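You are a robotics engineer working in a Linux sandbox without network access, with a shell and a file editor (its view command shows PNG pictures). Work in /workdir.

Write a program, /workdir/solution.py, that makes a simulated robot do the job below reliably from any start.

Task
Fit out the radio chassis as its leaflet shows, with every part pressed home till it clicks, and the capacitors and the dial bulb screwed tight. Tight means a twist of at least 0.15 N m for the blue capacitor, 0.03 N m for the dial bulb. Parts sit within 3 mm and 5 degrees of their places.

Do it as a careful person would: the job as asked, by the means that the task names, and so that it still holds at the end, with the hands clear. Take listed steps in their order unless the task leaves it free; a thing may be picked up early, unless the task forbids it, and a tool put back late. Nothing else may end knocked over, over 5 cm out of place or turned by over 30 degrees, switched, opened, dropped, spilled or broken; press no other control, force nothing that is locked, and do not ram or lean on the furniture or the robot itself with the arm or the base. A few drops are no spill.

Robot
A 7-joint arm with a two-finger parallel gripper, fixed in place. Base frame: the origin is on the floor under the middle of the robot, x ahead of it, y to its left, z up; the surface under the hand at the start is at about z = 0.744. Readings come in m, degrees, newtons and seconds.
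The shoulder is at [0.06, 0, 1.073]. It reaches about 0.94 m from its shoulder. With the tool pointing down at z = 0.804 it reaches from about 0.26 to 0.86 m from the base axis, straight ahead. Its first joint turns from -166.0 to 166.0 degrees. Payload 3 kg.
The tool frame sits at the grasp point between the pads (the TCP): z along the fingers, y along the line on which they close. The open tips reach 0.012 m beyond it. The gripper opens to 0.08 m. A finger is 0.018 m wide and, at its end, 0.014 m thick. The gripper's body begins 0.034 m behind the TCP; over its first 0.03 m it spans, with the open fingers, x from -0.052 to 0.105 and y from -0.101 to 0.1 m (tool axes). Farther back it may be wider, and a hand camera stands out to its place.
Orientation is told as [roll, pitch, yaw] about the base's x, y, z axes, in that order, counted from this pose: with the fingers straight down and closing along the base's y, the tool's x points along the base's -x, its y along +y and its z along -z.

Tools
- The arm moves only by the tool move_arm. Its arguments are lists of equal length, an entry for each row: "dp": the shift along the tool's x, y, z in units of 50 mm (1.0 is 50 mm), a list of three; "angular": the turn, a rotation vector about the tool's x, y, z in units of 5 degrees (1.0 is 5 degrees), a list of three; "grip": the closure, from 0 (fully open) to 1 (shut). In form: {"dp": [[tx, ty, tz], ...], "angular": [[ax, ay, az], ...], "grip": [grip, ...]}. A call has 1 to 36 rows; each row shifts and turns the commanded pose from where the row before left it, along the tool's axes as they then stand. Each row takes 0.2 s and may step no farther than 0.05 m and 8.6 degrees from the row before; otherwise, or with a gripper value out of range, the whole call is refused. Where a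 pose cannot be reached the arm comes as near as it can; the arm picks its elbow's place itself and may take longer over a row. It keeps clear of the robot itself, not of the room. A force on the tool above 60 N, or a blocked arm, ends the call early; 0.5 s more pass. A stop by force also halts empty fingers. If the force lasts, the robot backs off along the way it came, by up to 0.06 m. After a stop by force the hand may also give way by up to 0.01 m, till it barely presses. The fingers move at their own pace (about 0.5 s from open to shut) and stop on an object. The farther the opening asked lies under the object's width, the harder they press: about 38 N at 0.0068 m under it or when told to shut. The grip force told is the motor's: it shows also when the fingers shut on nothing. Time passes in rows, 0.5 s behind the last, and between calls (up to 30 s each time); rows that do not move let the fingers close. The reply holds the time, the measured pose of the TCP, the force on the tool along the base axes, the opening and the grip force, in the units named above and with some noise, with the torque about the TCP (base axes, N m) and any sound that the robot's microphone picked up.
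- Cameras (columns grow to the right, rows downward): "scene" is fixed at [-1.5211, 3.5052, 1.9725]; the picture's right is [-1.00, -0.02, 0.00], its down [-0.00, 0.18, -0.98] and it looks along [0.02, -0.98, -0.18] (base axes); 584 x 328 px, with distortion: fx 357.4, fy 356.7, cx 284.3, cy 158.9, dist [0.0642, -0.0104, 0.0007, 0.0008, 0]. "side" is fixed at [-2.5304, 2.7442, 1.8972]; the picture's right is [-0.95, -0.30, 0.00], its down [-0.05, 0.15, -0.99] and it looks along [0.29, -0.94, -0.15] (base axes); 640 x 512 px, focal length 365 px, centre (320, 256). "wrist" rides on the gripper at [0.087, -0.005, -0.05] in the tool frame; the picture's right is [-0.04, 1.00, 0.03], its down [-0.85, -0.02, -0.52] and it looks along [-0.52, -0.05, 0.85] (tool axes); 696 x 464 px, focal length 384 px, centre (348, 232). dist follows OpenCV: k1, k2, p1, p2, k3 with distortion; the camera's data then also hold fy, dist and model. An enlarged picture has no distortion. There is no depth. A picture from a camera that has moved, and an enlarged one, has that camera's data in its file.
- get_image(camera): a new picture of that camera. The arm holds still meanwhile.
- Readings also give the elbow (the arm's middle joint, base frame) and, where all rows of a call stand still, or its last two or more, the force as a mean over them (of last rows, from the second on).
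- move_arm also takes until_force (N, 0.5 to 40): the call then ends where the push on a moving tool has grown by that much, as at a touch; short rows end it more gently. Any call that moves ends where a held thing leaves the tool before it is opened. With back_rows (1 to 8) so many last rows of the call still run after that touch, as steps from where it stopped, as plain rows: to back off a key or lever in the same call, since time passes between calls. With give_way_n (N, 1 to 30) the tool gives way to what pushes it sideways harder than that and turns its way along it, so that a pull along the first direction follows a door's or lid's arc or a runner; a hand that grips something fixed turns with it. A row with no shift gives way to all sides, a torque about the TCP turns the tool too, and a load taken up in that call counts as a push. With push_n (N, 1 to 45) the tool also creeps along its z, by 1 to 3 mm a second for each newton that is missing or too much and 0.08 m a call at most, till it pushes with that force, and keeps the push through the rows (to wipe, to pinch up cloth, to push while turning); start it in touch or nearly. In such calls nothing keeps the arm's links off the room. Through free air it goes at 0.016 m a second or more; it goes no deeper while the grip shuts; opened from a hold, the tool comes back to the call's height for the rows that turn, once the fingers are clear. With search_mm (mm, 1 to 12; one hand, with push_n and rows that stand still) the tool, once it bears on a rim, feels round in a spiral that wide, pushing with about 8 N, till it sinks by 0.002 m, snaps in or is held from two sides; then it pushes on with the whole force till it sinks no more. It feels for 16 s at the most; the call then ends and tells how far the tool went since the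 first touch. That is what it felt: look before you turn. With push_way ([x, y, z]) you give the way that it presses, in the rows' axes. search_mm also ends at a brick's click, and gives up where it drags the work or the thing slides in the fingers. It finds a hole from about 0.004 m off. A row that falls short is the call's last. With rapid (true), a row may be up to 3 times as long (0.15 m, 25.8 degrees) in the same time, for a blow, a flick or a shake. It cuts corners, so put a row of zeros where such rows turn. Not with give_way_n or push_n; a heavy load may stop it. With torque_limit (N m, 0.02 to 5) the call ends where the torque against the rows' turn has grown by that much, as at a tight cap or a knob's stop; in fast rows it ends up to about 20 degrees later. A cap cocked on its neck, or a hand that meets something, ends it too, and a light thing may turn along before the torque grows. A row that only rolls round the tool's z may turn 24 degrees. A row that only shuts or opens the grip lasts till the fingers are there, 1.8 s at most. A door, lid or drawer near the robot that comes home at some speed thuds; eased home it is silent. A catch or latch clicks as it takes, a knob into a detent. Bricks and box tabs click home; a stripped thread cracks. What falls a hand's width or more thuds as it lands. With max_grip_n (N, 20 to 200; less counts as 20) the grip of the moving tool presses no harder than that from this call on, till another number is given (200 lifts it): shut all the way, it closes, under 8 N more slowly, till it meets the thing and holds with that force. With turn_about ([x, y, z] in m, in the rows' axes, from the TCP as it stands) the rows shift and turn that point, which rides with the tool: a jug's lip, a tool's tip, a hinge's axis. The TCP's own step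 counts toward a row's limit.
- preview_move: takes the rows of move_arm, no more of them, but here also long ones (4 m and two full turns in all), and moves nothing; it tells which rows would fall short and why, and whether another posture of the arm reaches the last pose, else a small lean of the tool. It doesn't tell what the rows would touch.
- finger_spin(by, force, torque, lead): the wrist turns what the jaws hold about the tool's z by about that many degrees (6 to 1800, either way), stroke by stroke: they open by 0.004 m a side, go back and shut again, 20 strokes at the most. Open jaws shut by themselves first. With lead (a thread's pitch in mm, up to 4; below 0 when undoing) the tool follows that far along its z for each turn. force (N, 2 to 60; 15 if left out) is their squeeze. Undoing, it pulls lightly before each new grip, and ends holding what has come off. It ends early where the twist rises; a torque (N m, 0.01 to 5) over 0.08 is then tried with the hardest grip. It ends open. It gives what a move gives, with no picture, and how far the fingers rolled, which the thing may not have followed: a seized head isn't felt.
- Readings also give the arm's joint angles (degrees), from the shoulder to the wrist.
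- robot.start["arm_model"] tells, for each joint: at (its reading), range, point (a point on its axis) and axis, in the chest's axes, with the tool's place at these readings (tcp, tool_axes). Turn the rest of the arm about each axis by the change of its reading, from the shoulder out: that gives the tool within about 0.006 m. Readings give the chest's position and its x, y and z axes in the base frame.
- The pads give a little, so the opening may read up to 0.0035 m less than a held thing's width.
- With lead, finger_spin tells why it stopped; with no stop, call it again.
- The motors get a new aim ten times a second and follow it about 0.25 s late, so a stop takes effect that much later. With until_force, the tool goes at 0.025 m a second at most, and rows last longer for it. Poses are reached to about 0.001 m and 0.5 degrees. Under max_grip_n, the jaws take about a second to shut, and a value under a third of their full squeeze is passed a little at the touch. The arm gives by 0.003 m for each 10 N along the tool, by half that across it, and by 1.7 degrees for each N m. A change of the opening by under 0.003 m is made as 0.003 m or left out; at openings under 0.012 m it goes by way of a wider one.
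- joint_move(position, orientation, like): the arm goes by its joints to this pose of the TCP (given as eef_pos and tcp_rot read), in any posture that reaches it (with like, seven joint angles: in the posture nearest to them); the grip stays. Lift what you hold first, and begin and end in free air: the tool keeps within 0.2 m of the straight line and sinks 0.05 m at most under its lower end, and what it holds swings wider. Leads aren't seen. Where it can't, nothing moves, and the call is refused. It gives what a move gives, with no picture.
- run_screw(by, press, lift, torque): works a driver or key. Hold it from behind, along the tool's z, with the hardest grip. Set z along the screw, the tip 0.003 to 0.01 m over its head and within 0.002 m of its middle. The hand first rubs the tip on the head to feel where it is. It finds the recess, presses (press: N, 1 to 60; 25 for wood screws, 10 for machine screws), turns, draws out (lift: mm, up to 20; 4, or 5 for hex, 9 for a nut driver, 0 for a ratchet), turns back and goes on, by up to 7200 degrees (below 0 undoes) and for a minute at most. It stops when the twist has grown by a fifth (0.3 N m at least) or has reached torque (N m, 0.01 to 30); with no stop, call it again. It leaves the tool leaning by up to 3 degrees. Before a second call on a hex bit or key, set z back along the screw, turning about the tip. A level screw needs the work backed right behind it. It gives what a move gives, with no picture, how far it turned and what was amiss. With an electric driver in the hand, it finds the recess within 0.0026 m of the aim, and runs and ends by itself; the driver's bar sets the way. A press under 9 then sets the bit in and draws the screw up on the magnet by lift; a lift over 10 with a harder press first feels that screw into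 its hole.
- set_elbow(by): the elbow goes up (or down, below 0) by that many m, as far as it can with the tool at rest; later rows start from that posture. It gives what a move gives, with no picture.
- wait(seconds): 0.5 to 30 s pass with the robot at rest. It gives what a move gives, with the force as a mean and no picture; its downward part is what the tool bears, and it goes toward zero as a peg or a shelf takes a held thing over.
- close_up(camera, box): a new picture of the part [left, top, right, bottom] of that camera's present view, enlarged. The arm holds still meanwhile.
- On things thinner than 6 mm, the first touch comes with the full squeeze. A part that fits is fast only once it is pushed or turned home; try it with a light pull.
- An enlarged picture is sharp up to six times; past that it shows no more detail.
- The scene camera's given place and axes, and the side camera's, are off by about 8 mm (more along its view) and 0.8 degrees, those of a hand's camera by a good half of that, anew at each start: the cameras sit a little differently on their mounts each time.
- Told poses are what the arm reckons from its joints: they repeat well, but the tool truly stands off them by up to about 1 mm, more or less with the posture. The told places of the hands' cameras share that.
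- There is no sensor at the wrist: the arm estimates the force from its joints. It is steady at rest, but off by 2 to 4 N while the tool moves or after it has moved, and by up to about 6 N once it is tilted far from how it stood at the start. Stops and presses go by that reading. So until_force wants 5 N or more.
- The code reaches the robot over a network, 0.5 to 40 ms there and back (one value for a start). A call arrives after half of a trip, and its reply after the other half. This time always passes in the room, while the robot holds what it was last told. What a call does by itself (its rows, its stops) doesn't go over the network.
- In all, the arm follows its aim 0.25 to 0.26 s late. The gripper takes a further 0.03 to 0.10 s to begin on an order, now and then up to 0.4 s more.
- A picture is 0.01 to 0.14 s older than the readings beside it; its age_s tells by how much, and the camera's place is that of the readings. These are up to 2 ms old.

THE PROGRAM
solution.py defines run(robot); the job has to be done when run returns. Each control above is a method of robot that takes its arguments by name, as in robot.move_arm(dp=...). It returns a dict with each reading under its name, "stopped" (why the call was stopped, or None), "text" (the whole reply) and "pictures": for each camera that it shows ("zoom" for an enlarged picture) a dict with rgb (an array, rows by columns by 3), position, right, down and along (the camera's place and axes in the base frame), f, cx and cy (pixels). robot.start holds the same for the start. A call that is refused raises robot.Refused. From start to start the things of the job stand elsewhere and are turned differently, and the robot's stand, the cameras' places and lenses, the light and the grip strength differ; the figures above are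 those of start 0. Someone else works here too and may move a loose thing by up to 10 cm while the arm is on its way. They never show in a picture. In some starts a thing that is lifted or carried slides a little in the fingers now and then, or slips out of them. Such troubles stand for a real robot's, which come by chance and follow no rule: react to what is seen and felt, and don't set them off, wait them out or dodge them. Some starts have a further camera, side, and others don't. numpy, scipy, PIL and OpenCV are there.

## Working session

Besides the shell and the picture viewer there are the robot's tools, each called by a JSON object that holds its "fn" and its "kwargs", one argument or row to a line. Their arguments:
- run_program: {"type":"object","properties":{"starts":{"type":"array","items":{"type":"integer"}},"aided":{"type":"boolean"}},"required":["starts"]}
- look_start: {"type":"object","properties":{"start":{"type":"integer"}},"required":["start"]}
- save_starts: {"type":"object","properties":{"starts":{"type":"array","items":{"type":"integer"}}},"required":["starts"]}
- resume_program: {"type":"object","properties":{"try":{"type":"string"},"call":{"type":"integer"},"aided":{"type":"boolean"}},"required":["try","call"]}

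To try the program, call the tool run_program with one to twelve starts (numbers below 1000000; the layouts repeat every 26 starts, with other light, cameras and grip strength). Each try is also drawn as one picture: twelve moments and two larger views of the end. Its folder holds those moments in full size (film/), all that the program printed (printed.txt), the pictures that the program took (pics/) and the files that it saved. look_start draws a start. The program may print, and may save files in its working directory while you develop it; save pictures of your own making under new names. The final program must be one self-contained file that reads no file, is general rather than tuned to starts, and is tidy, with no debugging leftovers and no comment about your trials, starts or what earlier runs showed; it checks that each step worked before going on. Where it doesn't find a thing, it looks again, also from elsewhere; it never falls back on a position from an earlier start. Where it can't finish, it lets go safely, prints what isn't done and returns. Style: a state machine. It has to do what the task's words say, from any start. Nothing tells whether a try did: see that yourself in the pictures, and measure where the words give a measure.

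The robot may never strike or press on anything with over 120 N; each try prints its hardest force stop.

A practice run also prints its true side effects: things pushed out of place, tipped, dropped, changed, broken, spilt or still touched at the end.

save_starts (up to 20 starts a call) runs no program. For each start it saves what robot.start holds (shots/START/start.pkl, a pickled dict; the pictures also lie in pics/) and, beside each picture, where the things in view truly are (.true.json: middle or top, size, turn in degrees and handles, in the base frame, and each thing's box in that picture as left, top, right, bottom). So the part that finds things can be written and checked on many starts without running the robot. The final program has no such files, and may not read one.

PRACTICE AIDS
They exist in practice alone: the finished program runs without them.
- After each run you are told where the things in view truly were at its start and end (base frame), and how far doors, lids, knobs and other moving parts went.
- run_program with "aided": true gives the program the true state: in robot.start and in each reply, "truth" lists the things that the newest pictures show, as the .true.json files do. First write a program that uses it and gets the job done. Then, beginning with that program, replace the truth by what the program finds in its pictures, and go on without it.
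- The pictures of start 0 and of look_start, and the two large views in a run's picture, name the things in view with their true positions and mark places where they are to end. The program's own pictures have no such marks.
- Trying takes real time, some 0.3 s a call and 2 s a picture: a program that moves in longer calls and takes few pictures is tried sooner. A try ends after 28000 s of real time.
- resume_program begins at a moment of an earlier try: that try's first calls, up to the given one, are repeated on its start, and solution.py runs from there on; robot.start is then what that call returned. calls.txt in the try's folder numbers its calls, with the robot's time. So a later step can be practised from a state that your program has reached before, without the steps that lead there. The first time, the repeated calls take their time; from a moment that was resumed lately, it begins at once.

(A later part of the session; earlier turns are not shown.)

```bash
cd /workdir && wc -l src/*.py dev/hook.py dev/build.sh && cat dev/build.sh && cat src/00_head.py src/10_view.py
```

```text
    95 src/00_head.py
   147 src/10_view.py
    88 src/20_chassis.py
   120 src/25_room.py
   235 src/30_parts.py
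    74 src/40_scene.py
   158 src/42_search.py
   307 src/50_arm.py
   192 src/60_plan.py
   185 src/70_bench.py
   291 src/80_job.py
    75 dev/hook.py
     8 dev/build.sh
  1975 total
#!/bin/bash
# usage: build.sh [extra files]; writes dev/lib.py and solution.py
cd /workdir; python3 - "$@" <<'P'
import glob,sys
s='\n\n\n'.join(open(f).read().strip('\n') for f in sorted(glob.glob('src/*.py')))+'\n'
open('dev/lib.py','w').write(s)
if sys.argv[1:]!=['-']: open('solution.py','w').write(s+''.join('\n\n'+open(f).read() for f in sys.argv[1:]))
P
"""Fits out the radio chassis as its leaflet shows."""
from collections import Counter
from copy import copy
from dataclasses import dataclass, replace
from enum import Enum, auto
from itertools import islice, permutations, product

import cv2
import numpy as np
from scipy import fft, ndimage
from scipy.spatial.transform import Rotation, Slerp


# ---------------------------------------------------------------- geometry

MM = 0.001
UP = np.array([0.0, 0.0, 1.0])
TOOL_DOWN = np.diag([-1.0, 1.0, -1.0])
SHOULDER = np.array([0.06, 0.0, 1.073])
ROUGH_TABLE_Z = 0.744


def unit(v):
    return v / np.maximum(np.linalg.norm(v, axis=-1, keepdims=True), 1e-12)


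def turn(axis, degrees):
    """Rotation matrix (or a stack of them) about 'x', 'y' or 'z'."""
    vector = np.radians(degrees)[..., None] * np.eye(3)["xyz".index(axis)]
    return Rotation.from_rotvec(vector).as_matrix()


def spin(vector):
    return Rotation.from_rotvec(vector).as_matrix()


def heading(degrees):
    a = np.radians(degrees)
    return np.stack([np.cos(a), np.sin(a), 0 * a], -1)


def azimuth(v):
    return np.degrees(np.arctan2(v[..., 1], v[..., 0]))


def angle_between(a, b):
    return np.degrees(np.arccos(np.clip(np.sum(unit(a) * unit(b), -1), -1, 1)))


def flat_distance(a, b):
    return np.linalg.norm((a - b)[..., :2], axis=-1)


def corner_distance(a, b):
    """Signed distance from a square corner, given the distances beyond its two sides."""
    return np.hypot(np.maximum(a, 0), np.maximum(b, 0)) + np.minimum(np.maximum(a, b), 0)


class Grid:
    """A raster on a plane: columns run along axes[:, 0], rows along axes[:, 1]."""

    def __init__(self, origin, axes, x_range, y_range, step):
        self.axes, self.step = axes, step
        self.corner = origin + axes[:, :2] @ [x_range[0], y_range[0]]
        self.shape = tuple(int(round((r[1] - r[0]) / step)) + 1 for r in (y_range, x_range))

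    def point(self, row, col):
        return self.corner + self.step * (np.multiply.outer(col, self.axes[:, 0])
                                          + np.multiply.outer(row, self.axes[:, 1]))

    def points(self):
        return self.point(*np.indices(self.shape))

    def cell(self, points):
        local = (points - self.corner) @ self.axes[:, :2] / self.step
        return local[..., 1], local[..., 0]

    def window(self, middle, half):
        """The slices and the grid of the cells around a point."""
        first, last = (np.clip(np.round(np.array(self.cell(middle)) + side * half / self.step).astype(int),
                               0, np.array(self.shape) - 1) for side in (-1, 1))
        y_range, x_range = np.transpose([first, last]) * self.step
        return tuple(map(slice, first, last + 1)), Grid(self.corner, self.axes, x_range, y_range, self.step)


def robust_fit(misses, start, tolerances):
    """Minimises the rows of misses(x), playing down outliers, with a unit pull of x toward zero."""
    x = np.array(start, float)
    for tolerance in tolerances:
        base = misses(x)
        weight = np.broadcast_to(1 / (1 + (base ** 2).sum(1, keepdims=True) / tolerance ** 2), base.shape)
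        slope = np.stack([(misses(x + 1e-3 * e) - base).ravel() / 1e-3 for e in np.eye(len(x))], 1)
        weighted = slope.T * weight.ravel()
        x -= np.linalg.solve(weighted @ slope + np.eye(len(x)), weighted @ base.ravel() + x)
    return x
# ---------------------------------------------------------------- pictures

TONE_MIX = np.float32([[0.36, 0.5, 0.14], [1.6, -1.6, 0.0], [0.4, 0.4, -0.8]])
FINGER_CORNERS = MM * np.array([(x, y, z) for x in (-12, 12) for y, z in
                                ((-2, 14), (16, 14), (30, -24), (30, -36), (-2, -36))])


class View:
    """One picture of the hand camera, with the fingers masked out.

    It is kept as tones: the logarithms of lightness, red against green and yellow against blue.
    """
    LEVELS = np.float32(4096)

    def __init__(self, picture, tool, opening, mount_error):
        tone = np.log(picture["rgb"].astype(np.float32) / 255 + 0.08) @ TONE_MIX.T
        self.image = (tone * self.LEVELS).astype(np.int16)
        self.lightness = np.median(tone[::8, ::8, 0])
        self.f = picture["f"]
        self.centre = np.array([picture["cx"], picture["cy"]]) - 0.5
        self.told_eye = np.array(picture["position"], float)
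        self.told_axes = np.stack([picture[k] for k in ("right", "down", "along")], 1)
        self.correct(mount_error)
        self.clear = np.full(tone.shape[:2], 255, np.uint8)
        for side in (-1, 1):
            self.mask(tool.world((FINGER_CORNERS + [0, opening / 2, 0]) * [1, side, 1]))

    def correct(self, mount_error):
        self.eye = self.told_eye + self.told_axes @ mount_error[:3]
        self.axes = self.told_axes @ spin(mount_error[3:])

    def mask(self, corners):
        hull = cv2.convexHull(np.clip(self.project(corners), -2e4, 2e4).astype(np.int32))
        cv2.fillConvexPoly(self.clear, hull, 0)

    def project(self, points):
        local = (points - self.eye) @ self.axes
        return self.centre + self.f * local[..., :2] / np.maximum(local[..., 2:], 1e-4)

    def tone(self, pixels):
        return sample(self.image, pixels) / self.LEVELS

    def shows(self, pixels):
        return sample(self.clear, pixels) == 255

    def sees(self, points):
        return self.shows(self.project(points))

    def rectify(self, grid, lift=0.0):
        """The tones laid onto the grid's plane (shifted by lift), and where they are valid."""
        offset = grid.corner + lift * grid.axes[:, 2] - self.eye
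        basis = self.axes.T @ np.column_stack([grid.step * grid.axes[:, :2], offset])
        lens = np.array([[self.f, 0, self.centre[0]], [0, self.f, self.centre[1]], [0, 0, 1]])
        warped, clear = (cv2.warpPerspective(image, lens @ basis, grid.shape[::-1],
                                             flags=cv2.INTER_LINEAR | cv2.WARP_INVERSE_MAP)
                         for image in (self.image, self.clear))
        rows, cols = np.ogrid[:grid.shape[0], :grid.shape[1]]
        return warped / self.LEVELS, (clear == 255) & (basis[2, 0] * cols > 0.02 - basis[2, 1] * rows - basis[2, 2])

    def steepness(self, grid):
        """For each cell, the squared cosine of the angle under which it is seen."""
        x, y, z = np.float32((self.eye - grid.corner) @ grid.axes / grid.step)
        rows, cols = (np.arange(n, dtype=np.float32) for n in grid.shape)
        return z ** 2 / np.add.outer((rows - y) ** 2 + z ** 2, (cols - x) ** 2)


def sample(image, pixels):
    """Bilinear values at pixels; zero outside the image."""
    flat = np.clip(pixels.reshape(-1, 2), -9, 9999).astype(np.float32)
    padded = np.concatenate([flat, np.zeros((256 - len(flat) % 256, 2), np.float32)])
    values = cv2.remap(image, padded.reshape(-1, 256, 2), None, cv2.INTER_LINEAR)
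    return values.reshape(len(padded), -1)[:len(flat)].reshape(pixels.shape[:-1] + image.shape[2:])


def edge_field(tone, valid, soft, blur=0.8):
    """Edge directions as complex numbers of twice their angle, with a strength that saturates."""
    smooth = cv2.GaussianBlur(tone, (0, 0), blur)
    slope = cv2.Scharr(smooth, -1, 1, 0, scale=1 / 32) + 1j * cv2.Scharr(smooth, -1, 0, 1, scale=1 / 32)
    tensor = np.atleast_3d(slope ** 2).sum(2)
    inside = cv2.erode(valid.astype(np.uint8), np.ones((int(4 * blur) + 3,) * 2, np.uint8))
    return (inside * tensor / (np.abs(tensor) + soft ** 2)).astype(np.complex64)


def outline_kernel(points, normals, shape):
    """Spectrum of an outline given as complex points (in cells) and complex unit normals."""
    kernel = np.zeros(shape, np.complex64)
    cells = tuple(np.round(c).astype(int) % n for c, n in zip((points.imag, points.real), shape))
    np.add.at(kernel, cells, normals ** 2 / len(points))
    return np.conj(fft.fft2(kernel))


def match_outline(edges, points, normals, angles, blur=1.0):
    """For each cell, the best agreement of the turned outline with the edges, and its angle."""
    margin = int(np.abs(points).max()) + 1
    shape = [fft.next_fast_len(n + margin) for n in edges.shape]
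    spectrum = ndimage.fourier_gaussian(fft.fft2(edges, shape), blur)
    best, best_angle = np.full(edges.shape, -1.0, np.float32), np.zeros(edges.shape, np.float32)
    for angle in angles:
        rotor = np.exp(1j * np.radians(angle))
        score = fft.ifft2(spectrum * outline_kernel(points * rotor, normals * rotor, shape))
        score = score.real[:edges.shape[0], :edges.shape[1]]
        best_angle[score > best] = angle
        best = np.maximum(best, score)
    return best, best_angle


def polygon_outline(corners, step):
    """Evenly spaced complex points and normals along a closed polygon."""
    closed = np.append(corners, corners[0])
    run = np.append(0, np.cumsum(np.abs(np.diff(closed))))
    at = np.arange(step / 2, run[-1], step)
    side = np.diff(closed)[np.searchsorted(run, at) - 1]
    return np.interp(at, run, closed), 1j * side / np.abs(side)


def box_outline(half_x, half_y, step):
    return polygon_outline(half_x * np.array([1, -1, -1, 1]) + 1j * half_y * np.array([1, 1, -1, -1]), step)


def peak(score):
    """Row, column (to a fraction of a cell) and value of the maximum."""
    row, col = np.unravel_index(np.argmax(score), score.shape)
    around = np.pad(score, 1, "edge")[row:row + 3, col:col + 3]
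    shift = [(a - c) / min(2 * (a - 2 * b + c), -1e-9) for a, b, c in (around[:, 1], around[1])]
    return row + shift[0], col + shift[1], float(score[row, col])


def peaks(score, least, apart, count):
    """Cells of the highest local maxima."""
    cells = np.argwhere((score == cv2.dilate(score, np.ones((2 * apart + 1,) * 2))) & (score > least))
    return [tuple(cell) for cell in cells[np.argsort(-score[tuple(cells.T)])[:count]]]


def locate_round(view, centre, radius, reach):
    """Pixel and score of the middle of a level round thing within reach of where it is expected."""
    step = radius / 9
    half = step * np.ceil((reach + 1.6 * radius) / step)
    grid = Grid(centre, np.eye(3), (-half, half), (-half, half), step)
    tone, valid = view.rectify(grid)
    cells_per_pixel = np.linalg.norm(centre - view.eye) / view.f / step
    edges = edge_field(tone * np.float32([1, 0.4, 0.4]), valid, 0.03 / max(cells_per_pixel, 1.5), 1.0)
    offsets = np.add.outer(1j * np.arange(-13, 14), np.arange(-13, 14))
    weight = np.exp(-((np.abs(offsets) - 8) / 3) ** 2)
    ring = (weight / weight.sum() * np.exp(2j * np.angle(offsets))).astype(np.complex64)
    score = cv2.matchTemplate(*(np.dstack([a.real, a.imag]) for a in (edges, ring)), cv2.TM_CCORR)
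    row, col, value = peak(score)
    return view.project(grid.point(row + 13, col + 13)), value
```

```bash
cd /workdir && cat src/80_job.py
```

```text
# ---------------------------------------------------------------- the job

TIGHTENING = {"dial bulb": (15, 0.06), "capacitor": (20, 0.2)}  # squeeze (N) and twist (N m), with a reserve
THREAD_PITCH = 1.5
FIRST_TOUCH = {"dial bulb": 4.1, "fuse": 4.5, "aerial rod": 4.5, "capacitor": 4.1, "glass valve": 7, "coil": 4,
               "screening can": 11, **dict.fromkeys(PRINTED_VALVES, 7)}  # mm short of the seat
MOST_SETBACKS = 7


class State(Enum):
    OVERLOOK = auto()
    SURVEY = auto()
    READ = auto()
    CHOOSE = auto()
    SEARCH = auto()
    INSPECT = auto()
    PICK = auto()
    SET_DOWN = auto()
    INSERT = auto()
    PRESS = auto()
    SCREW = auto()
    CHECK = auto()
    RECOVER = auto()
    FINISH = auto()
    DONE = auto()


def cost_of(move):
    return move.cost if move else 99


def aim(pose, held, goal):
    """The pose nearest to the given one that has the held part at the goal."""
    axis = pose.axes @ held.axis
    axes = spin(np.cross(axis, goal.axis) * np.sign(axis @ goal.axis)) @ pose.axes
    return Pose(goal.centre - axes @ held.centre, axes)


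def apart(a, b):
    """The greater of the distances between the two parts' ends."""
    ends = np.array([-0.5, 0.5]) * a.kind.length
    return np.linalg.norm(a.at(ends) - b.at(ends * np.sign(a.axis @ b.axis)), axis=1).max()


class Job:
    """The state machine; each state is the method of its name, which returns the next state."""

    def __init__(self, robot):
        self.arm = Arm(robot)
        self.bench = Bench(self.arm)
        self.leaflet_read = False
        self.part = self.grasp = None  # the part to be taken next, and how
        self.held = None  # the part in the hand, in the tool's axes
        self.fumbles = 0  # setbacks since it was taken
        self.failed_grasps = []

    def run(self):
        state = State.OVERLOOK
        while state is not State.DONE:
            try:
                state = getattr(self, state.name.lower())()
            except Setback as setback:
                print(f"{state.name.lower()}: {setback}")
                if state is State.FINISH or not self.seat:
                    break
                self.seat.setbacks += 1
                state = State.RECOVER if self.seat.setbacks <= MOST_SETBACKS else State.FINISH
        left = [seat.name for seat in self.bench.seats if not seat.done]
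        print("Not fitted: " + ", ".join(left) if left else "All parts are fitted.")

    @property
    def seat(self):
        return next((seat for seat in self.bench.seats if not seat.done), None)

    # ---- looking

    def overlook(self):
        self.bench.overlook((0, 35, -35)[self.seat.setbacks % 3])
        return State.SURVEY

    def survey(self):
        self.bench.survey()
        return State.CHOOSE

    def read(self):
        self.leaflet_read = self.bench.read_leaflet()
        if not self.leaflet_read:
            raise Setback("no leaflet shows the chassis")
        return State.CHOOSE

    def inspect(self):
        self.bench.inspect(self.part)
        return State.CHOOSE

    def search(self):
        self.bench.search(self.bench.leads.pop())
        return State.CHOOSE

    def choose(self):
        bench, seat = self.bench, self.seat
        if not seat:
            return State.FINISH
        if not bench.kinds:
            return State.SURVEY if bench.chassis else State.OVERLOOK
        if not self.leaflet_read:
            return State.READ
        if not bench.missing():
            bench.leads.clear()
        if bench.leads:
            return State.SEARCH
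        parts = self.hemmed_in() or [part for part in bench.loose if part.kind.name == seat.name]
        if not parts:
            seat.setbacks += 4
            return State.SURVEY if seat.setbacks <= MOST_SETBACKS else State.FINISH
        grasps = {part: plan_grasp(self.arm, bench.scene, part, self.failed_grasps) for part in parts}
        self.part = min(parts, key=lambda part: cost_of(grasps[part]) - 2 * (part in bench.just_seen))
        self.grasp = grasps[self.part]
        if self.part not in bench.just_seen:
            return State.INSPECT
        if not self.grasp:
            bench.just_seen = []
            raise Setback(f"the hand does not get at the {seat.name}")
        return State.PICK

    def hemmed_in(self):
        """The loose parts that would be hard to get at once the next seat is filled."""
        seat, now, parts = self.seat, self.bench.scene, []
        seated = self.bench.seated(seat)
        for part in self.bench.loose:
            if not seat.cleared and flat_distance(part.centre, seated.centre) < 0.2:
                later = cost_of(plan_grasp(self.arm, Scene(now.table, now.solids + [seated]), part))
                if later > 12 and later > cost_of(plan_grasp(self.arm, now, part)) + 1:
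                    parts.append(part)
        seat.cleared = not parts
        return parts

    # ---- handling

    def pick(self):
        arm, bench, part, grasp, scene = self.arm, self.bench, self.part, self.grasp, self.bench.scene
        bench.just_seen = []
        self.failed_grasps.append(grasp.pose)
        hover = grasp.pose.shifted(0.04 * way_out(grasp.pose.axes))
        arm.opening = grasp.opening
        arm.swing_over(hover, scene)
        arm.come_down(hover, scene)
        view = bench.camera.shoot()
        seen = fit_part([view], part, np.diag([0.001, 0.001, 0.0002, 0.005, 0.005, 0.01]), (0.003, 0.0015),
                        scene.without(part).hidden)
        seen.score *= colour_match([view], seen, bench.white)
        self.debug_seen = seen
        arm.come_down(grasp.pose, scene)
        arm.set_opening(0)
        if arm.width < 4 * MM:
            arm.set_opening(grasp.opening)
            raise Setback("the fingers shut on nothing")
        held = arm.pose.to_tool(part)
        if arm.width < 2 * part.kind.radius + 2 * MM:
            held = replace(held, centre=held.centre * [1, 0, 1], axis=unit(held.axis * [1, 0, 1]))
        bench.loose.remove(part)
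        self.held, self.fumbles = held, 0
        arm.glide(hover, 0.05)
        self.failed_grasps.pop()
        return self.with_held()

    def with_held(self):
        ready = self.grasp.use == FIT and self.held.kind.name == self.seat.name and self.fumbles < 2
        return State.INSERT if ready else State.SET_DOWN

    def look_at_held(self):
        """A view from here, with the held part masked, and how far that part has slid in the fingers."""
        view, pose = self.bench.camera.shoot(), self.arm.pose
        expected = pose.to_world(self.held)
        seen = fit_held(view, pose, expected)
        self.held = pose.to_tool(seen)
        view.mask(seen.skin())
        return view, apart(seen, expected)

    def let_go(self, opening):
        self.held = None
        self.arm.set_opening(opening)
        self.arm.glide(self.arm.pose.shifted(0.045 * way_out(self.arm.pose.axes)), 0.07)

    def set_down(self):
        arm, bench, scene = self.arm, self.bench, self.bench.scene
        for _ in range(3):
            near = (arm.pose.position + bench.seated(self.seat).centre) / 2
            move = self.held.axis[2] < -0.5 and self.held.kind.name not in CLIPPED \
                and plan_setting_down(arm, scene, self.held, True, near)
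            move = move or plan_setting_down(arm, scene, self.held, False, near)
            if not move:
                raise Setback("there is no place to set the part down")
            goal = move.pose.to_world(self.held)
            arm.swing_over(move.pose, scene, self.held)
            if goal.axis[2] < 0.7 or self.look_at_held()[1] < 4 * MM:
                break
        pose = aim(move.pose, self.held, goal)
        arm.come_down(pose.shifted(8 * MM * UP), scene, self.held)
        arm.feel(pose.shifted(-3 * MM * UP), 0.007)
        bench.loose.append(goal)
        self.let_go(move.opening)
        self.part = goal
        return State.INSPECT

    def insert(self):
        arm, bench, seat = self.arm, self.bench, self.seat
        for attempt in range(4):
            seated = bench.seated(seat)
            self.seating = plan_seating(arm, bench.scene, self.held, seated, bench.blindness)
            if not self.seating:
                raise Setback("the hand has no room at the seat")
            arm.swing_over(self.seating.pose, bench.scene, self.held)
            view, slid = self.look_at_held()
            if not bench.track_chassis([view]) and attempt == 0:
                bench.refind_chassis(self.held)
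            elif slid + apart(seated, bench.seated(seat)) < 5 * MM:
                break
        touch = FIRST_TOUCH[seat.name] * MM
        self.clicks = arm.clicks
        pose = aim(self.seating.pose, self.held, bench.seated(seat))
        arm.glide(Pose(np.append(pose.position[:2], arm.pose.position[2]), pose.axes), 0.03)
        arm.come_down(pose.shifted(UP * (touch + 12 * MM)), bench.scene, self.held)
        bench.track_chassis([self.look_at_held()[0]])
        pose = self.seating.pose = aim(self.seating.pose, self.held, bench.seated(seat))
        arm.glide(pose.shifted(UP * (touch + 8 * MM)), 0.02)
        arm.feel(pose.shifted(-2 * MM * UP), 0.007)
        if self.short_of_seat() > touch + 2 * MM:
            raise Setback("the part has not entered its seat")
        return State.SCREW if seat.name in TIGHTENING else State.PRESS

    def short_of_seat(self):
        return self.arm.pose.position[2] - self.seating.pose.position[2]

    def press(self):
        arm = self.arm
        for force in (10, 18, 26, 34, 44):
            if arm.clicks == self.clicks and self.short_of_seat() > -4 * MM:
                arm.rest(4, push_n=force, push_way=(-arm.pose.axes[2]).tolist())
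        if arm.clicks == self.clicks:
            raise Setback("the part does not click")
        self.let_go(self.seating.opening)
        return State.CHECK

    def screw(self):
        arm = self.arm
        squeeze, twist = TIGHTENING[self.seat.name]
        self.held = None
        for _ in range(3):
            arm.call("finger_spin", by=1400, lead=THREAD_PITCH, force=squeeze, torque=twist)
            if "twist" in arm.stopped:
                break
        self.let_go(self.seating.opening)
        return State.CHECK

    def check(self):
        bench, seat = self.bench, self.seat
        view = bench.camera.shoot()
        bench.track_chassis([view])
        self.debug_seen = fit_part([view], bench.seated(seat), np.diag([0.0005, 0.0005, 0.002, 0.02, 0.02, 0.02]), (0.004, 0.0015))
        seat.done = True
        return State.CHOOSE

    def recover(self):
        arm, bench = self.arm, self.bench
        self.fumbles += 1
        if self.held:
            arm.rest(2)
            if arm.width < 4 * MM:
                self.held = None
                bench.leads.append(arm.pose.position)
        if self.held and self.fumbles > 4:
            self.put_down_here()
        elif bench.table and bench.scene.height(arm.pose.position) < 0.16:
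            arm.feel(arm.pose.shifted(0.03 * way_out(arm.pose.axes)), 0.025)
        return self.with_held() if self.held else State.CHOOSE

    def put_down_here(self):
        arm = self.arm
        arm.feel(arm.pose.shifted(-UP * self.bench.scene.height(arm.pose.position)), 0.02)
        self.bench.leads.append(arm.pose.position)
        self.let_go(arm.width + 0.01)

    def finish(self):
        if self.held:
            self.put_down_here()
        self.arm.glide(self.arm.pose.shifted(UP * max(ROUGH_TABLE_Z + 0.3 - self.arm.pose.position[2], 0.01)), 0.1)
        return State.DONE


def run(robot):
    Job(robot).run()
```

```bash
cd /workdir && cat src/70_bench.py src/50_arm.py
```

```text
# ---------------------------------------------------------------- keeping track of the bench

@dataclass
class Seat:
    """A place on the chassis (design mm): that of a standing part's foot, or of a lying part's middle."""
    name: str
    place: tuple
    done: bool = False
    cleared: bool = False  # of loose parts that it would hem in
    setbacks: int = 0


def leaflet_seats(valves):
    """All seats in the order of the leaflet's steps, given the valves that it shows in the large sockets."""
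    def seats(names, sockets, height=48.5):
        return [Seat(name, (x, y, height)) for name, (x, y) in zip(names, SOCKETS[sockets])]

    return (seats(["dial bulb"], "bulb") + [Seat("fuse", (-118, 0, 62)), Seat("aerial rod", (-105, 64, 102))]
            + seats(["capacitor"] * 2, "capacitor") + seats(valves, "valve")
            + seats(["glass valve"] * 3, "glass")
            + seats(["coil"] * 2, "coil") + seats(["screening can"] * 3, "glass", 45.3))


class Bench:
    """What is known of the table and the things on it, and the looks that keep this up to date."""
    FIRST_SPREAD = [0.02, 0.02, 0.01, 0.1, 0.03]

    def __init__(self, arm):
        self.arm, self.camera = arm, Camera(arm)
        self.chassis = self.table = self.kinds = self.white = None
        self.cards, self.holders, self.clutter, self.overviews = [], [], [], []
        self.seats = leaflet_seats(PRINTED_VALVES)
        self.loose = []
        self.just_seen = []
        self.leads = []  # places near which a part went missing

    @property
    def scene(self):
        fitted = [self.seated(seat) for seat in self.seats if seat.done]
        return Scene(self.table, chassis_blocks(self.chassis) + [card_block(card) for card in self.cards]
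                     + self.holders + self.clutter + self.loose + fitted)

    def seated(self, seat):
        kind, place = self.kinds[seat.name], self.chassis.world(seat.place)
        if seat.name in CLIPPED:
            return Part(kind, place, heading(self.chassis.yaw))
        return Part(kind, place + UP * kind.length / 2, UP)

    def missing(self):
        return Counter(seat.name for seat in self.seats if not seat.done) - Counter(p.kind.name for p in self.loose)

    def overlook(self, swing):
        """Finds the chassis, the table and the leaflets roughly, from high above the robot's front."""
        arm, camera = self.arm, self.camera

        def view_from(pose):
            arm.glide(pose, 0.2)
            arm.raise_elbow()
            return camera.shoot()

        high = arm.pose.shifted(UP * (1.22 - arm.pose.position[2]))
        arm.glide(high, 0.15)
        views = [view_from(Pose(turn("z", swing) @ high.position, turn("z", swing + yaw) @ high.axes))
                 for yaw in (0, 70, -70)]
        chassis = max((spot_chassis(view, ROUGH_TABLE_Z, [0.96]) for view in views), key=lambda found: found[1])[0]
        bearing = azimuth(chassis.origin)
        eye = 0.33 * heading(bearing) + 1.33 * UP
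        self.overviews = views + [view_from(camera.aimed(eye, eye + 0.5 * heading(way) - UP, way, 0.0))
                                  for way in bearing + np.array([-55, 0, 55])]
        chassis, _, agreeing = fit_chassis(self.overviews[3:], chassis, RIMS, 0.02, self.FIRST_SPREAD)
        if agreeing < 6:
            raise Setback("the chassis is not seen")
        self.chassis = chassis
        self.map_room(self.overviews)

    def map_room(self, views):
        wood = WoodMap(views, self.chassis)
        self.table = find_table(wood, azimuth(self.chassis.origin))
        self.cards = find_cards(wood, self.table)

    def survey(self):
        """Looks at the whole table from above, and finds from that the camera's true mount and all things."""
        scene, views, bearing = self.scene, [], azimuth(self.chassis.origin)
        for roll, aside, height in ((90, 0.06, 0.22), (0, 0.1, 0.2), (0, -0.06, 0.3), (-80, 0.06, 0.22), (180, 0.06, 0.22)):
            views += self.camera.look(scene, self.chassis.world(UP * PLATE_TOP), height * UP - aside * heading(bearing + roll),
                                      bearing + roll + np.arange(-30, 31, 10))
        for row, y in enumerate(self.table.low[1] + np.array([0.58, 0.43, 0.28, 0.13])):
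            for x in np.arange(min(self.table.high[0], 1) - 0.12 - 0.07 * (row % 2), -0.66, -0.16)[::(-1) ** row]:
                spot = self.table.frame.world([x / MM, y / MM, 0])
                if flat_distance(spot, SHOULDER) < 0.98:
                    views += self.camera.look(scene, spot, 0.38 * UP)
        if not self.kinds:
            self.calibrate(views)
        table = self.table
        layers = Layers(views, table.frame.origin, table.frame.yaw, (-0.72, min(table.high[0], 1)), (table.low[1], table.high[1]))
        self.holders, self.clutter, self.loose, self.leads = find_holders(layers, self.chassis.scale), [], [], []
        self.loose = find_parts(layers, self.kinds, self.missing(), self.white, self.scene)
        self.clutter = [Clutter(layers, self.scene)]

    def calibrate(self, views):
        chassis, error = self.chassis, np.zeros(6)
        for marks, reach in ((RIMS, 0.02), (MARKS, 0.003), (MARKS, 0.0015)):
            chassis, error, agreeing = fit_chassis(views + self.overviews[3:], chassis, marks, reach, self.FIRST_SPREAD, error)
        if agreeing < 40:
            self.chassis = None
            raise Setback("the chassis is not seen clearly")
        self.chassis, self.camera.mount_error = chassis, error
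        for view in self.overviews:
            view.correct(error)
        self.map_room(views + self.overviews)
        self.kinds, self.white = {name: Kind(name, chassis.scale) for name in PROFILES}, plate_tone(views, chassis)

    def read_leaflet(self):
        """Tells whether one of the leaflets has shown which valve goes where."""
        for card, aside in product(sorted(self.cards, key=lambda c: flat_distance(c.origin, self.chassis.origin)), (60, 130)):
            ahead = card.yaw + 90
            for view in self.camera.look(self.scene, card.world([aside, -40, 100]), 0.28 * UP - 0.22 * heading(ahead),
                                         ahead + np.arange(-20, 21, 10)):
                valves = read_plan(view, card)
                if valves:
                    self.seats = leaflet_seats(valves)
                    return True
        return False

    def track_chassis(self, views):
        """Follows the chassis, which may have slid; tells whether the views show it."""
        for first in ([], [(MARKS, 0.006)], [(RIMS, 0.02), (MARKS, 0.003)]):
            chassis = replace(self.chassis, origin=self.on_table(self.chassis.origin))
            for marks, reach in first + [(MARKS, 0.002)]:
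                spread = [reach / 2, reach / 2, 0.0004, 2 * reach, 1e-6]
                chassis, _, agreeing = fit_chassis(views, chassis, marks, reach, spread)
            points, scene = self.chassis.world(MARKS[:, :3]), self.scene
            in_sight = sum((view.sees(points) & ~scene.hidden(points, view.eye)).sum() for view in views)
            if agreeing >= max(4 if first else 2, in_sight / 2):
                self.chassis = chassis
                return True
        return False

    def blindness(self, pose):
        """From 0 to 1: how few of the chassis's marks the camera would see with the tool at the pose."""
        mount, points = self.camera.mount, self.chassis.world(MARKS[:, :3])
        eye = pose.position + pose.axes @ mount.position
        right, down, along = ((points - eye) @ pose.axes @ mount.axes).T
        in_sight = (np.abs(right) < 0.8 * along) & (np.abs(down + 0.12 * along) < 0.4 * along)
        return 0.7 ** (in_sight & ~self.scene.hidden(points, eye)).sum()

    def refind_chassis(self, held):
        views = self.views_around(self.chassis.origin, 0.34, 0.05, (0, 180), held)
        if self.track_chassis(views):
            return
        known = self.chassis
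        for view in views:
            self.chassis = spot_chassis(view, known.origin[2], [known.scale])[0]
            if self.track_chassis(views):
                return
        self.chassis = known
        raise Setback("the chassis is not seen")

    def on_table(self, point):
        return np.append(point[:2], self.table.frame.origin[2])

    def views_around(self, place, height, aside, bearings, held=None):
        return [view for bearing in bearings
                for view in self.camera.look(self.scene, place, height * UP + aside * heading(bearing), held=held)]

    def update_parts(self, views, place, reach):
        """Finds the parts within reach of the place anew; those that no longer show are taken to be missing."""
        near = [p for p in self.loose if flat_distance(p.centre, place) < reach and len(best_views(views, p, 2)) == 2]
        self.loose = [p for p in self.loose if p not in near]
        span = (-reach - 0.05, reach + 0.05)
        layers = Layers(views, self.on_table(place), 0.0, span, span)
        self.just_seen = find_parts(layers, self.kinds, self.missing(), self.white, self.scene, near)
        self.loose += self.just_seen
        self.leads += [p.centre for p in near if self.missing()[p.kind.name]]

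    def inspect(self, part):
        bearing = azimuth(part.axis if abs(part.axis[2]) < 0.7 else part.centre) + 25
        self.update_parts(self.views_around(part.centre, 0.21, 0.07, (bearing, bearing + 180)), part.centre, 0.075)
        if part in self.loose:
            self.loose.remove(part)
            self.leads.append(part.centre)

    def search(self, place):
        place = self.on_table(place)
        self.update_parts(self.views_around(place, 0.33, 0.09, azimuth(place) + np.arange(45, 360, 90)), place, 0.2)
# ---------------------------------------------------------------- the arm

FULL_OPENING = 0.08
TIP, HALF_FINGER = 0.0129, 0.009
FINGER_BOXES = [((-9, 9), (0, 14), (-5, 12.9)), ((-10.5, 10.5), (0, 26), (-34, -5))]
BODY_BOXES = [((-22, 22), (-101, 101), (-60, -34)), ((-32, 32), (-102, 102), (-100, -60)),
              ((-52, -22), (-20, 20), (-82, -46)),  # the plug behind
              ((32, 98), (-20, 20), (-85, -51)), ((98, 110), (-20, 20), (-85, -68)),  # the camera
              ((-45, 70), (-70, 45), (-140, -104))]  # the flange
EASY_JOINTS = np.radians([(-120, 120), (-50, 92), (-1, 1), (42, 162), (-125, 125), (8, 165), (-200, 110)])


@dataclass
class Pose:
    """Place and axes (as columns) of the tool, or a stack of them."""
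    position: np.ndarray
    axes: np.ndarray

    def __getitem__(self, index):
        return Pose(self.position[index], self.axes[index])

    def __len__(self):
        return len(self.position)

    def shifted(self, by):
        position = self.position + by
        return Pose(position, np.broadcast_to(self.axes, position.shape + (3,)))

    def world(self, points):
        return points @ np.swapaxes(self.axes, -1, -2) + self.position[..., None, :]

    def to_world(self, part):
        return replace(part, centre=self.position + self.axes @ part.centre, axis=self.axes @ part.axis)

    def to_tool(self, part):
        return replace(part, centre=(part.centre - self.position) @ self.axes, axis=part.axis @ self.axes)


def join(poses):
    return Pose(np.concatenate([p.position.reshape(-1, 3) for p in poses]),
                np.concatenate([p.axes.reshape(-1, 3, 3) for p in poses]))


def box_skins(boxes, step):
    """Points (m) on the sides and the far end of boxes given in mm."""
    skins = []
    for box in boxes:
        points = np.array(list(product(*(np.linspace(*r, int(np.ceil(np.ptp(r) / step)) + 1) for r in box))))
        skins.append(points[np.isin(points[:, 0], box[0]) | np.isin(points[:, 1], box[1]) | (points[:, 2] == box[2][1])])
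    return np.concatenate(skins) * MM


FINGER, BODY, ROUGH_BODY = box_skins(FINGER_BOXES, 7.5), box_skins(BODY_BOXES, 14), box_skins(BODY_BOXES, 34)


def fingers(opening):
    """Points on both fingers in the tool's axes, for one opening or for each of many."""
    one = FINGER + np.multiply.outer(opening, [[0, 0.5, 0]])
    return np.concatenate([one, one * [1, -1, 1]], -2)


class ArmModel:
    """The arm's kinematics, for many postures at once. Postures are planned with the elbow up."""
    BALL_RADII = np.array([0.06, 0.055, 0.055, 0.055, 0.052, 0.05, 0.05, 0.05])

    def __init__(self, start):
        model, chest = start["arm_model"], np.array(start["chest position"])
        self.zero = np.radians(model["at"])
        self.pivots, self.axes = np.array(model["point"]) + chest, unit(np.array(model["axis"]))
        self.tool = Pose(np.array(model["tcp"]) + chest, np.array(model["tool_axes"]).T)
        self.crosses = np.cross(np.eye(3), self.axes[:, None])

    def forward(self, joints):
        """The tool's poses, and a point and a direction for each joint's axis."""
        rotation, shift, pivots, axes = np.tile(np.eye(3), (len(joints), 1, 1)), 0, [], []
        for angle, pivot, axis, cross in zip((joints - self.zero).T[..., None, None], self.pivots, self.axes, self.crosses):
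            pivots.append(rotation @ pivot + shift)
            axes.append(rotation @ axis)
            rotation = rotation @ (np.eye(3) + np.sin(angle) * cross + (1 - np.cos(angle)) * (cross @ cross))
            shift = pivots[-1] - rotation @ pivot
        tool = Pose(rotation @ self.tool.position + shift, rotation @ self.tool.axes)
        return tool, np.stack(pivots, 1), np.stack(axes, 1)

    def solve(self, poses, joints, rounds=14):
        """Postures near the given ones for the poses, and whether they reach them."""
        free = np.arange(7) != 2
        for _ in range(rounds):
            tool, pivots, axes = self.forward(joints)
            miss = np.hstack([poses.position - tool.position, 0.15 * np.cross(tool.axes, poses.axes, axis=1).sum(2)])
            slopes = np.concatenate([np.cross(axes, tool.position[:, None] - pivots), 0.3 * axes], 2) * free[:, None]
            step = (slopes @ np.linalg.solve(np.swapaxes(slopes, 1, 2) @ slopes + 1e-4 * np.eye(6), miss[..., None]))[..., 0]
            joints = joints + step / np.maximum(1, np.abs(step).max(1, keepdims=True) / 0.5)
            joints[:, 3] = np.clip(joints[:, 3], 0.55, 3.0)
        return joints, np.linalg.norm(miss, axis=1) < MM

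    def first_guess(self, poses):
        """A posture that has the poses' orientations and is bent toward them."""
        joints = np.tile([0.0, 0.5, 0.0, 1.7, 0.0, 0.0, 0.0], (len(poses), 1))
        joints[:, 0] = np.radians(azimuth(poses.position - 0.2 * poses.axes[..., 2] - SHOULDER))
        tool, _, axes = self.forward(joints)
        wrist = np.stack([np.cross(axes[:, 5], axes[:, 4]), axes[:, 5], axes[:, 4]], 2)
        m = np.swapaxes(wrist, 1, 2) @ poses.axes @ np.swapaxes(tool.axes, 1, 2) @ wrist
        joints[:, 4] = np.arctan2(m[:, 1, 2], np.maximum(m[:, 0, 2], 0.3))
        joints[:, 5] = np.maximum(np.arccos(np.clip(m[:, 2, 2], -1, 1)), 0.5)
        joints[:, 6] = np.arctan2(m[:, 1, 0] - m[:, 0, 1], m[:, 0, 0] + m[:, 1, 1]) - joints[:, 4]
        return joints

    def postures(self, poses):
        """A posture for each pose and how strained it is; the strain is infinite where none is found."""
        joints, reached = self.solve(poses, self.first_guess(poses))
        middle, half = EASY_JOINTS.mean(1), np.ptp(EASY_JOINTS, axis=1) / 2
        joints = (joints - middle + np.pi) % (2 * np.pi) - np.pi + middle
        use = np.abs(joints - middle) / half
        return joints, np.where(reached & (use.max(1) <= 1), (use ** 6).sum(1), np.inf)

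    def clearance(self, joints, scene):
        """How far the forearm and the wrist stay from the scene."""
        _, pivots, axes = self.forward(joints)
        elbow, wrist, last, side = pivots[:, 3], pivots[:, 5], pivots[:, 6], axes[:, 5]
        knuckle = last + axes[:, 6] * ((wrist - last) * axes[:, 6]).sum(1, keepdims=True)
        balls = [(elbow + wrist) / 2, wrist - 0.1 * axes[:, 4] + 0.06 * side, wrist, wrist + 0.04 * side,
                 wrist + 0.082 * side, knuckle - 0.04 * axes[:, 6], knuckle, knuckle + 0.06 * axes[:, 6]]
        return (scene.clearance(np.stack(balls, 1), 0.12) - self.BALL_RADII).min(1)


def to_column(points):
    """How far points stay from the robot's own column."""
    return flat_distance(points, SHOULDER) - 0.14


class Setback(Exception):
    """A step has not worked; the program looks again and starts it anew."""


class Arm:
    """Moves the tool and keeps the newest readings."""

    def __init__(self, robot):
        self.robot, self.model = robot, ArmModel(robot.start)
        self.opening, self.clicks = FULL_OPENING, 0
        self.note(robot.start)

    def note(self, reply):
        axes = Rotation.from_euler("xyz", reply["tcp_rot"], degrees=True).as_matrix() @ TOOL_DOWN
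        self.pose = Pose(np.array(reply["eef_pos"], float), axes)
        self.joints = np.radians(reply["joint angles"])
        self.width, self.force = reply["grip_width"], np.array(reply["ft_force"], float)
        self.stopped = reply.get("stopped") or ""
        heard = [line for line in reply.get("text", "").splitlines() if "heard" in line]
        self.clicks += any("snap" in line or "click" in line for line in heard)

    def call(self, control, **arguments):
        try:
            self.note(getattr(self.robot, control)(**arguments))
        except self.robot.Refused as refusal:
            raise Setback(f"{control} was refused: {refusal}") from refusal

    def rows(self, shifts, turns, **options):
        closure = float(np.clip(1 - self.opening / FULL_OPENING, 0, 1))
        self.call("move_arm", dp=(shifts / 0.05).tolist(), angular=(np.degrees(turns) / 5).tolist(),
                  grip=[closure] * len(shifts), **options)

    def rest(self, rows=1, **options):
        self.rows(np.zeros((rows, 3)), np.zeros((rows, 3)), **options)

    def set_opening(self, opening):
        self.opening = min(opening, FULL_OPENING)
        self.rest(2)

    def follow(self, way, speed, **options):
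        """Goes through the poses at about that speed (m/s), gently at both ends, unless something stops it."""
        way = join([self.pose, way])
        turns = Rotation.from_matrix(way.axes)
        legs = np.maximum(np.linalg.norm(np.diff(way.position, axis=0), axis=1) / (0.2 * speed),
                          (turns[:-1].inv() * turns[1:]).magnitude() / np.radians(min(8, 60 * speed)))
        run = np.append(0, np.cumsum(legs + 1e-6))
        ramp = 1 + int(speed / 0.08)
        count = int(np.ceil(run[-1])) + ramp - 1
        pace = np.minimum(np.minimum(np.arange(count), np.arange(count)[::-1]) + 1, ramp)
        at = np.append(0, np.cumsum(pace)) / pace.sum() * run[-1]
        places, turns = np.stack([np.interp(at, run, c) for c in way.position.T], 1), Slerp(run, turns)(at)
        shifts, twists = turns[:-1].inv().apply(np.diff(places, axis=0)), (turns[:-1].inv() * turns[1:]).as_rotvec()
        for first in range(0, count, 36):
            self.rows(shifts[first:first + 36], twists[first:first + 36], **options)
            if self.stopped:
                break

    def miss(self, pose):
        """How far the tool is from the pose, counting a degree as a millimetre."""
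        angle = Rotation.from_matrix(self.pose.axes.T @ pose.axes).magnitude()
        return max(np.linalg.norm(self.pose.position - pose.position), np.degrees(angle) * MM)

    def raise_elbow(self):
        joints, strain = self.model.postures(join([self.pose]))
        planned, present = self.model.forward(np.vstack([joints, self.joints]))[1][:, 3, 2]
        if np.isfinite(strain[0]) and planned > present + 0.015:
            self.call("set_elbow", by=float(planned - present))

    def plan_way(self, goal, joints, scene, load):
        """A way that rises, swings over by the joints and ends above the goal, keeping the load's points clear."""
        share = np.linspace(0, 1, 31)[:, None]
        postures = self.joints + share * (joints - self.joints)
        swing = self.model.forward(postures)[0]
        swing = swing.shifted((1 - share) * (self.pose.position - swing.position[0])
                              + share * (goal.position - swing.position[-1]))
        lowest = scene.height(swing.world(load)).min(1)
        between = np.interp(share[:, 0], (0, 1), lowest[[0, -1]])
        home = scene.table.frame.world([0, 450, 0])
        inward = unit((home - swing.position) * [1, 1, 0]) * np.minimum(1, 5 * np.minimum(share, 1 - share))
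        best, best_lack = None, np.inf
        for level, pull in sorted(product((0.06, 0.09, 0.12, 0.15, 0.18, 0.24, 0.32), (0, 0.04, 0.1, 0.18)), key=sum):
            way = swing.shifted(np.outer(np.maximum(between, level) - lowest, UP) + pull * inward)
            points = way.world(load)
            bent, reached = self.model.solve(way, postures, 6)
            around = np.minimum(scene.to_walls(points), to_column(points)).min(1)
            gaps = [scene.to_solids(points, 0.03).min(1) - 0.02, around - min(0.025, *around[[0, -1]]) + MM,
                    self.model.clearance(bent, scene) - 0.015, np.where(reached, 0, -0.008)]
            lack = -np.min(gaps)
            if lack < best_lack - MM:
                best, best_lack = way, lack
            if lack <= 0:
                break
        if best_lack > 0.012:
            raise Setback("no clear way leads there")
        return best

    def glide(self, way, speed):
        """A move through free air, which nothing should stop."""
        self.follow(way, speed)
        if self.stopped:
            raise Setback(self.stopped)

    def feel(self, way, speed):
        """A move that ends at a touch; tells whether it did."""
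        self.follow(way, speed, until_force=7)
        if self.stopped and "force" not in self.stopped:
            raise Setback(self.stopped)
        return bool(self.stopped)

    def load(self, held):
        return np.concatenate([ROUGH_BODY, fingers(max(self.opening, self.width))] + ([held.skin()[::7]] if held else []))

    def come_down(self, goal, scene, held=None):
        """Goes straight to the goal, and feels its way wherever anything is near."""
        way = goal.shifted(np.linspace(1, 0, 25)[:, None] * (self.pose.position - goal.position))
        free = np.logical_and.accumulate(scene.clearance(way.world(self.load(held)), 0.02).min(1) > 0.015).sum()
        if free > 3:
            self.glide(way[free - 1], 0.1)
        if free < len(way) and self.feel(goal, 0.02):
            raise Setback("the hand met something")

    def swing_over(self, goal, scene, held=None):
        """Brings the tool, with the part that it may hold, to a clear place straight above the goal."""
        joints, strain = self.model.postures(join([goal]))
        if np.isinf(strain[0]):
            raise Setback("the place is out of reach")
        way, speed = self.plan_way(goal, joints[0], scene, self.load(held)), 0.13 if held else 0.2
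        if self.miss(way[0]) > 5 * MM:
            self.glide(way[0], speed)
        if self.miss(way[-1]) > 2 * MM or self.miss(way[15]) > 2 * MM:
            self.glide(way, speed)
        self.raise_elbow()
        if self.miss(way[-1]) > 8 * MM:
            raise Setback("the arm fell short")


class Camera:
    """The camera on the hand."""

    def __init__(self, arm):
        self.arm, self.mount_error = arm, np.zeros(6)
        view = self.view(arm.robot.start["pictures"]["wrist"])
        self.mount = Pose((view.eye - arm.pose.position) @ arm.pose.axes,
                          Rotation.from_matrix(arm.pose.axes.T @ view.axes).as_matrix())

    def view(self, picture):
        return View(picture, self.arm.pose, self.arm.width, self.mount_error)

    def shoot(self):
        self.arm.call("wait", seconds=0.5)
        return self.view(self.arm.robot.get_image(camera="wrist")["pictures"]["wrist"])

    def aimed(self, eyes, target, rolls, pitches):
        """Poses that show the target that many degrees above the middle, the picture's foot toward the roll."""
        along = unit(target - eyes)
        right = unit(np.cross(heading(rolls), along))
        axes = np.stack([right, np.cross(along, right), along], -1) @ turn("x", -pitches) @ self.mount.axes.T
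        return Pose(eyes - axes @ self.mount.position, axes)

    def look(self, scene, target, offset, rolls=range(0, 360, 15), held=None):
        """A view of the target from as near that offset as the arm gets with ease; a list of one or none."""
        pull, lift, roll, pitch = np.array(list(product((0, 0.02, 0.05, 0.09, 0.15, 0.24), (0, 0.05, 0.11), rolls, (3, 15)))).T
        inward = unit((scene.table.frame.world([0, 450, 0]) - target - offset) * [1, 1, 0])
        poses = self.aimed(target + offset + np.outer(pull, inward) + np.outer(lift, UP), target, roll, pitch)
        joints, strain = self.arm.model.postures(poses)
        points = poses.world(self.arm.load(held))
        gap = np.minimum.reduce([scene.clearance(points), to_column(points), scene.height(points) - 0.07]).min(1)
        gap = np.minimum(gap, self.arm.model.clearance(joints, scene))
        cost = strain + 30 * (pull + lift) + 0.6 * np.linalg.norm(joints - self.arm.joints, axis=1) + 0.01 * pitch
        cost[gap < 0.03] = np.inf
        if np.isinf(cost.min()):
            return []
        pose = poses[np.argmin(cost)]
        self.arm.swing_over(pose, scene, held)
        if self.arm.miss(pose) > 0.01:
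            self.arm.glide(pose, 0.15)
        return [self.shoot()]
```

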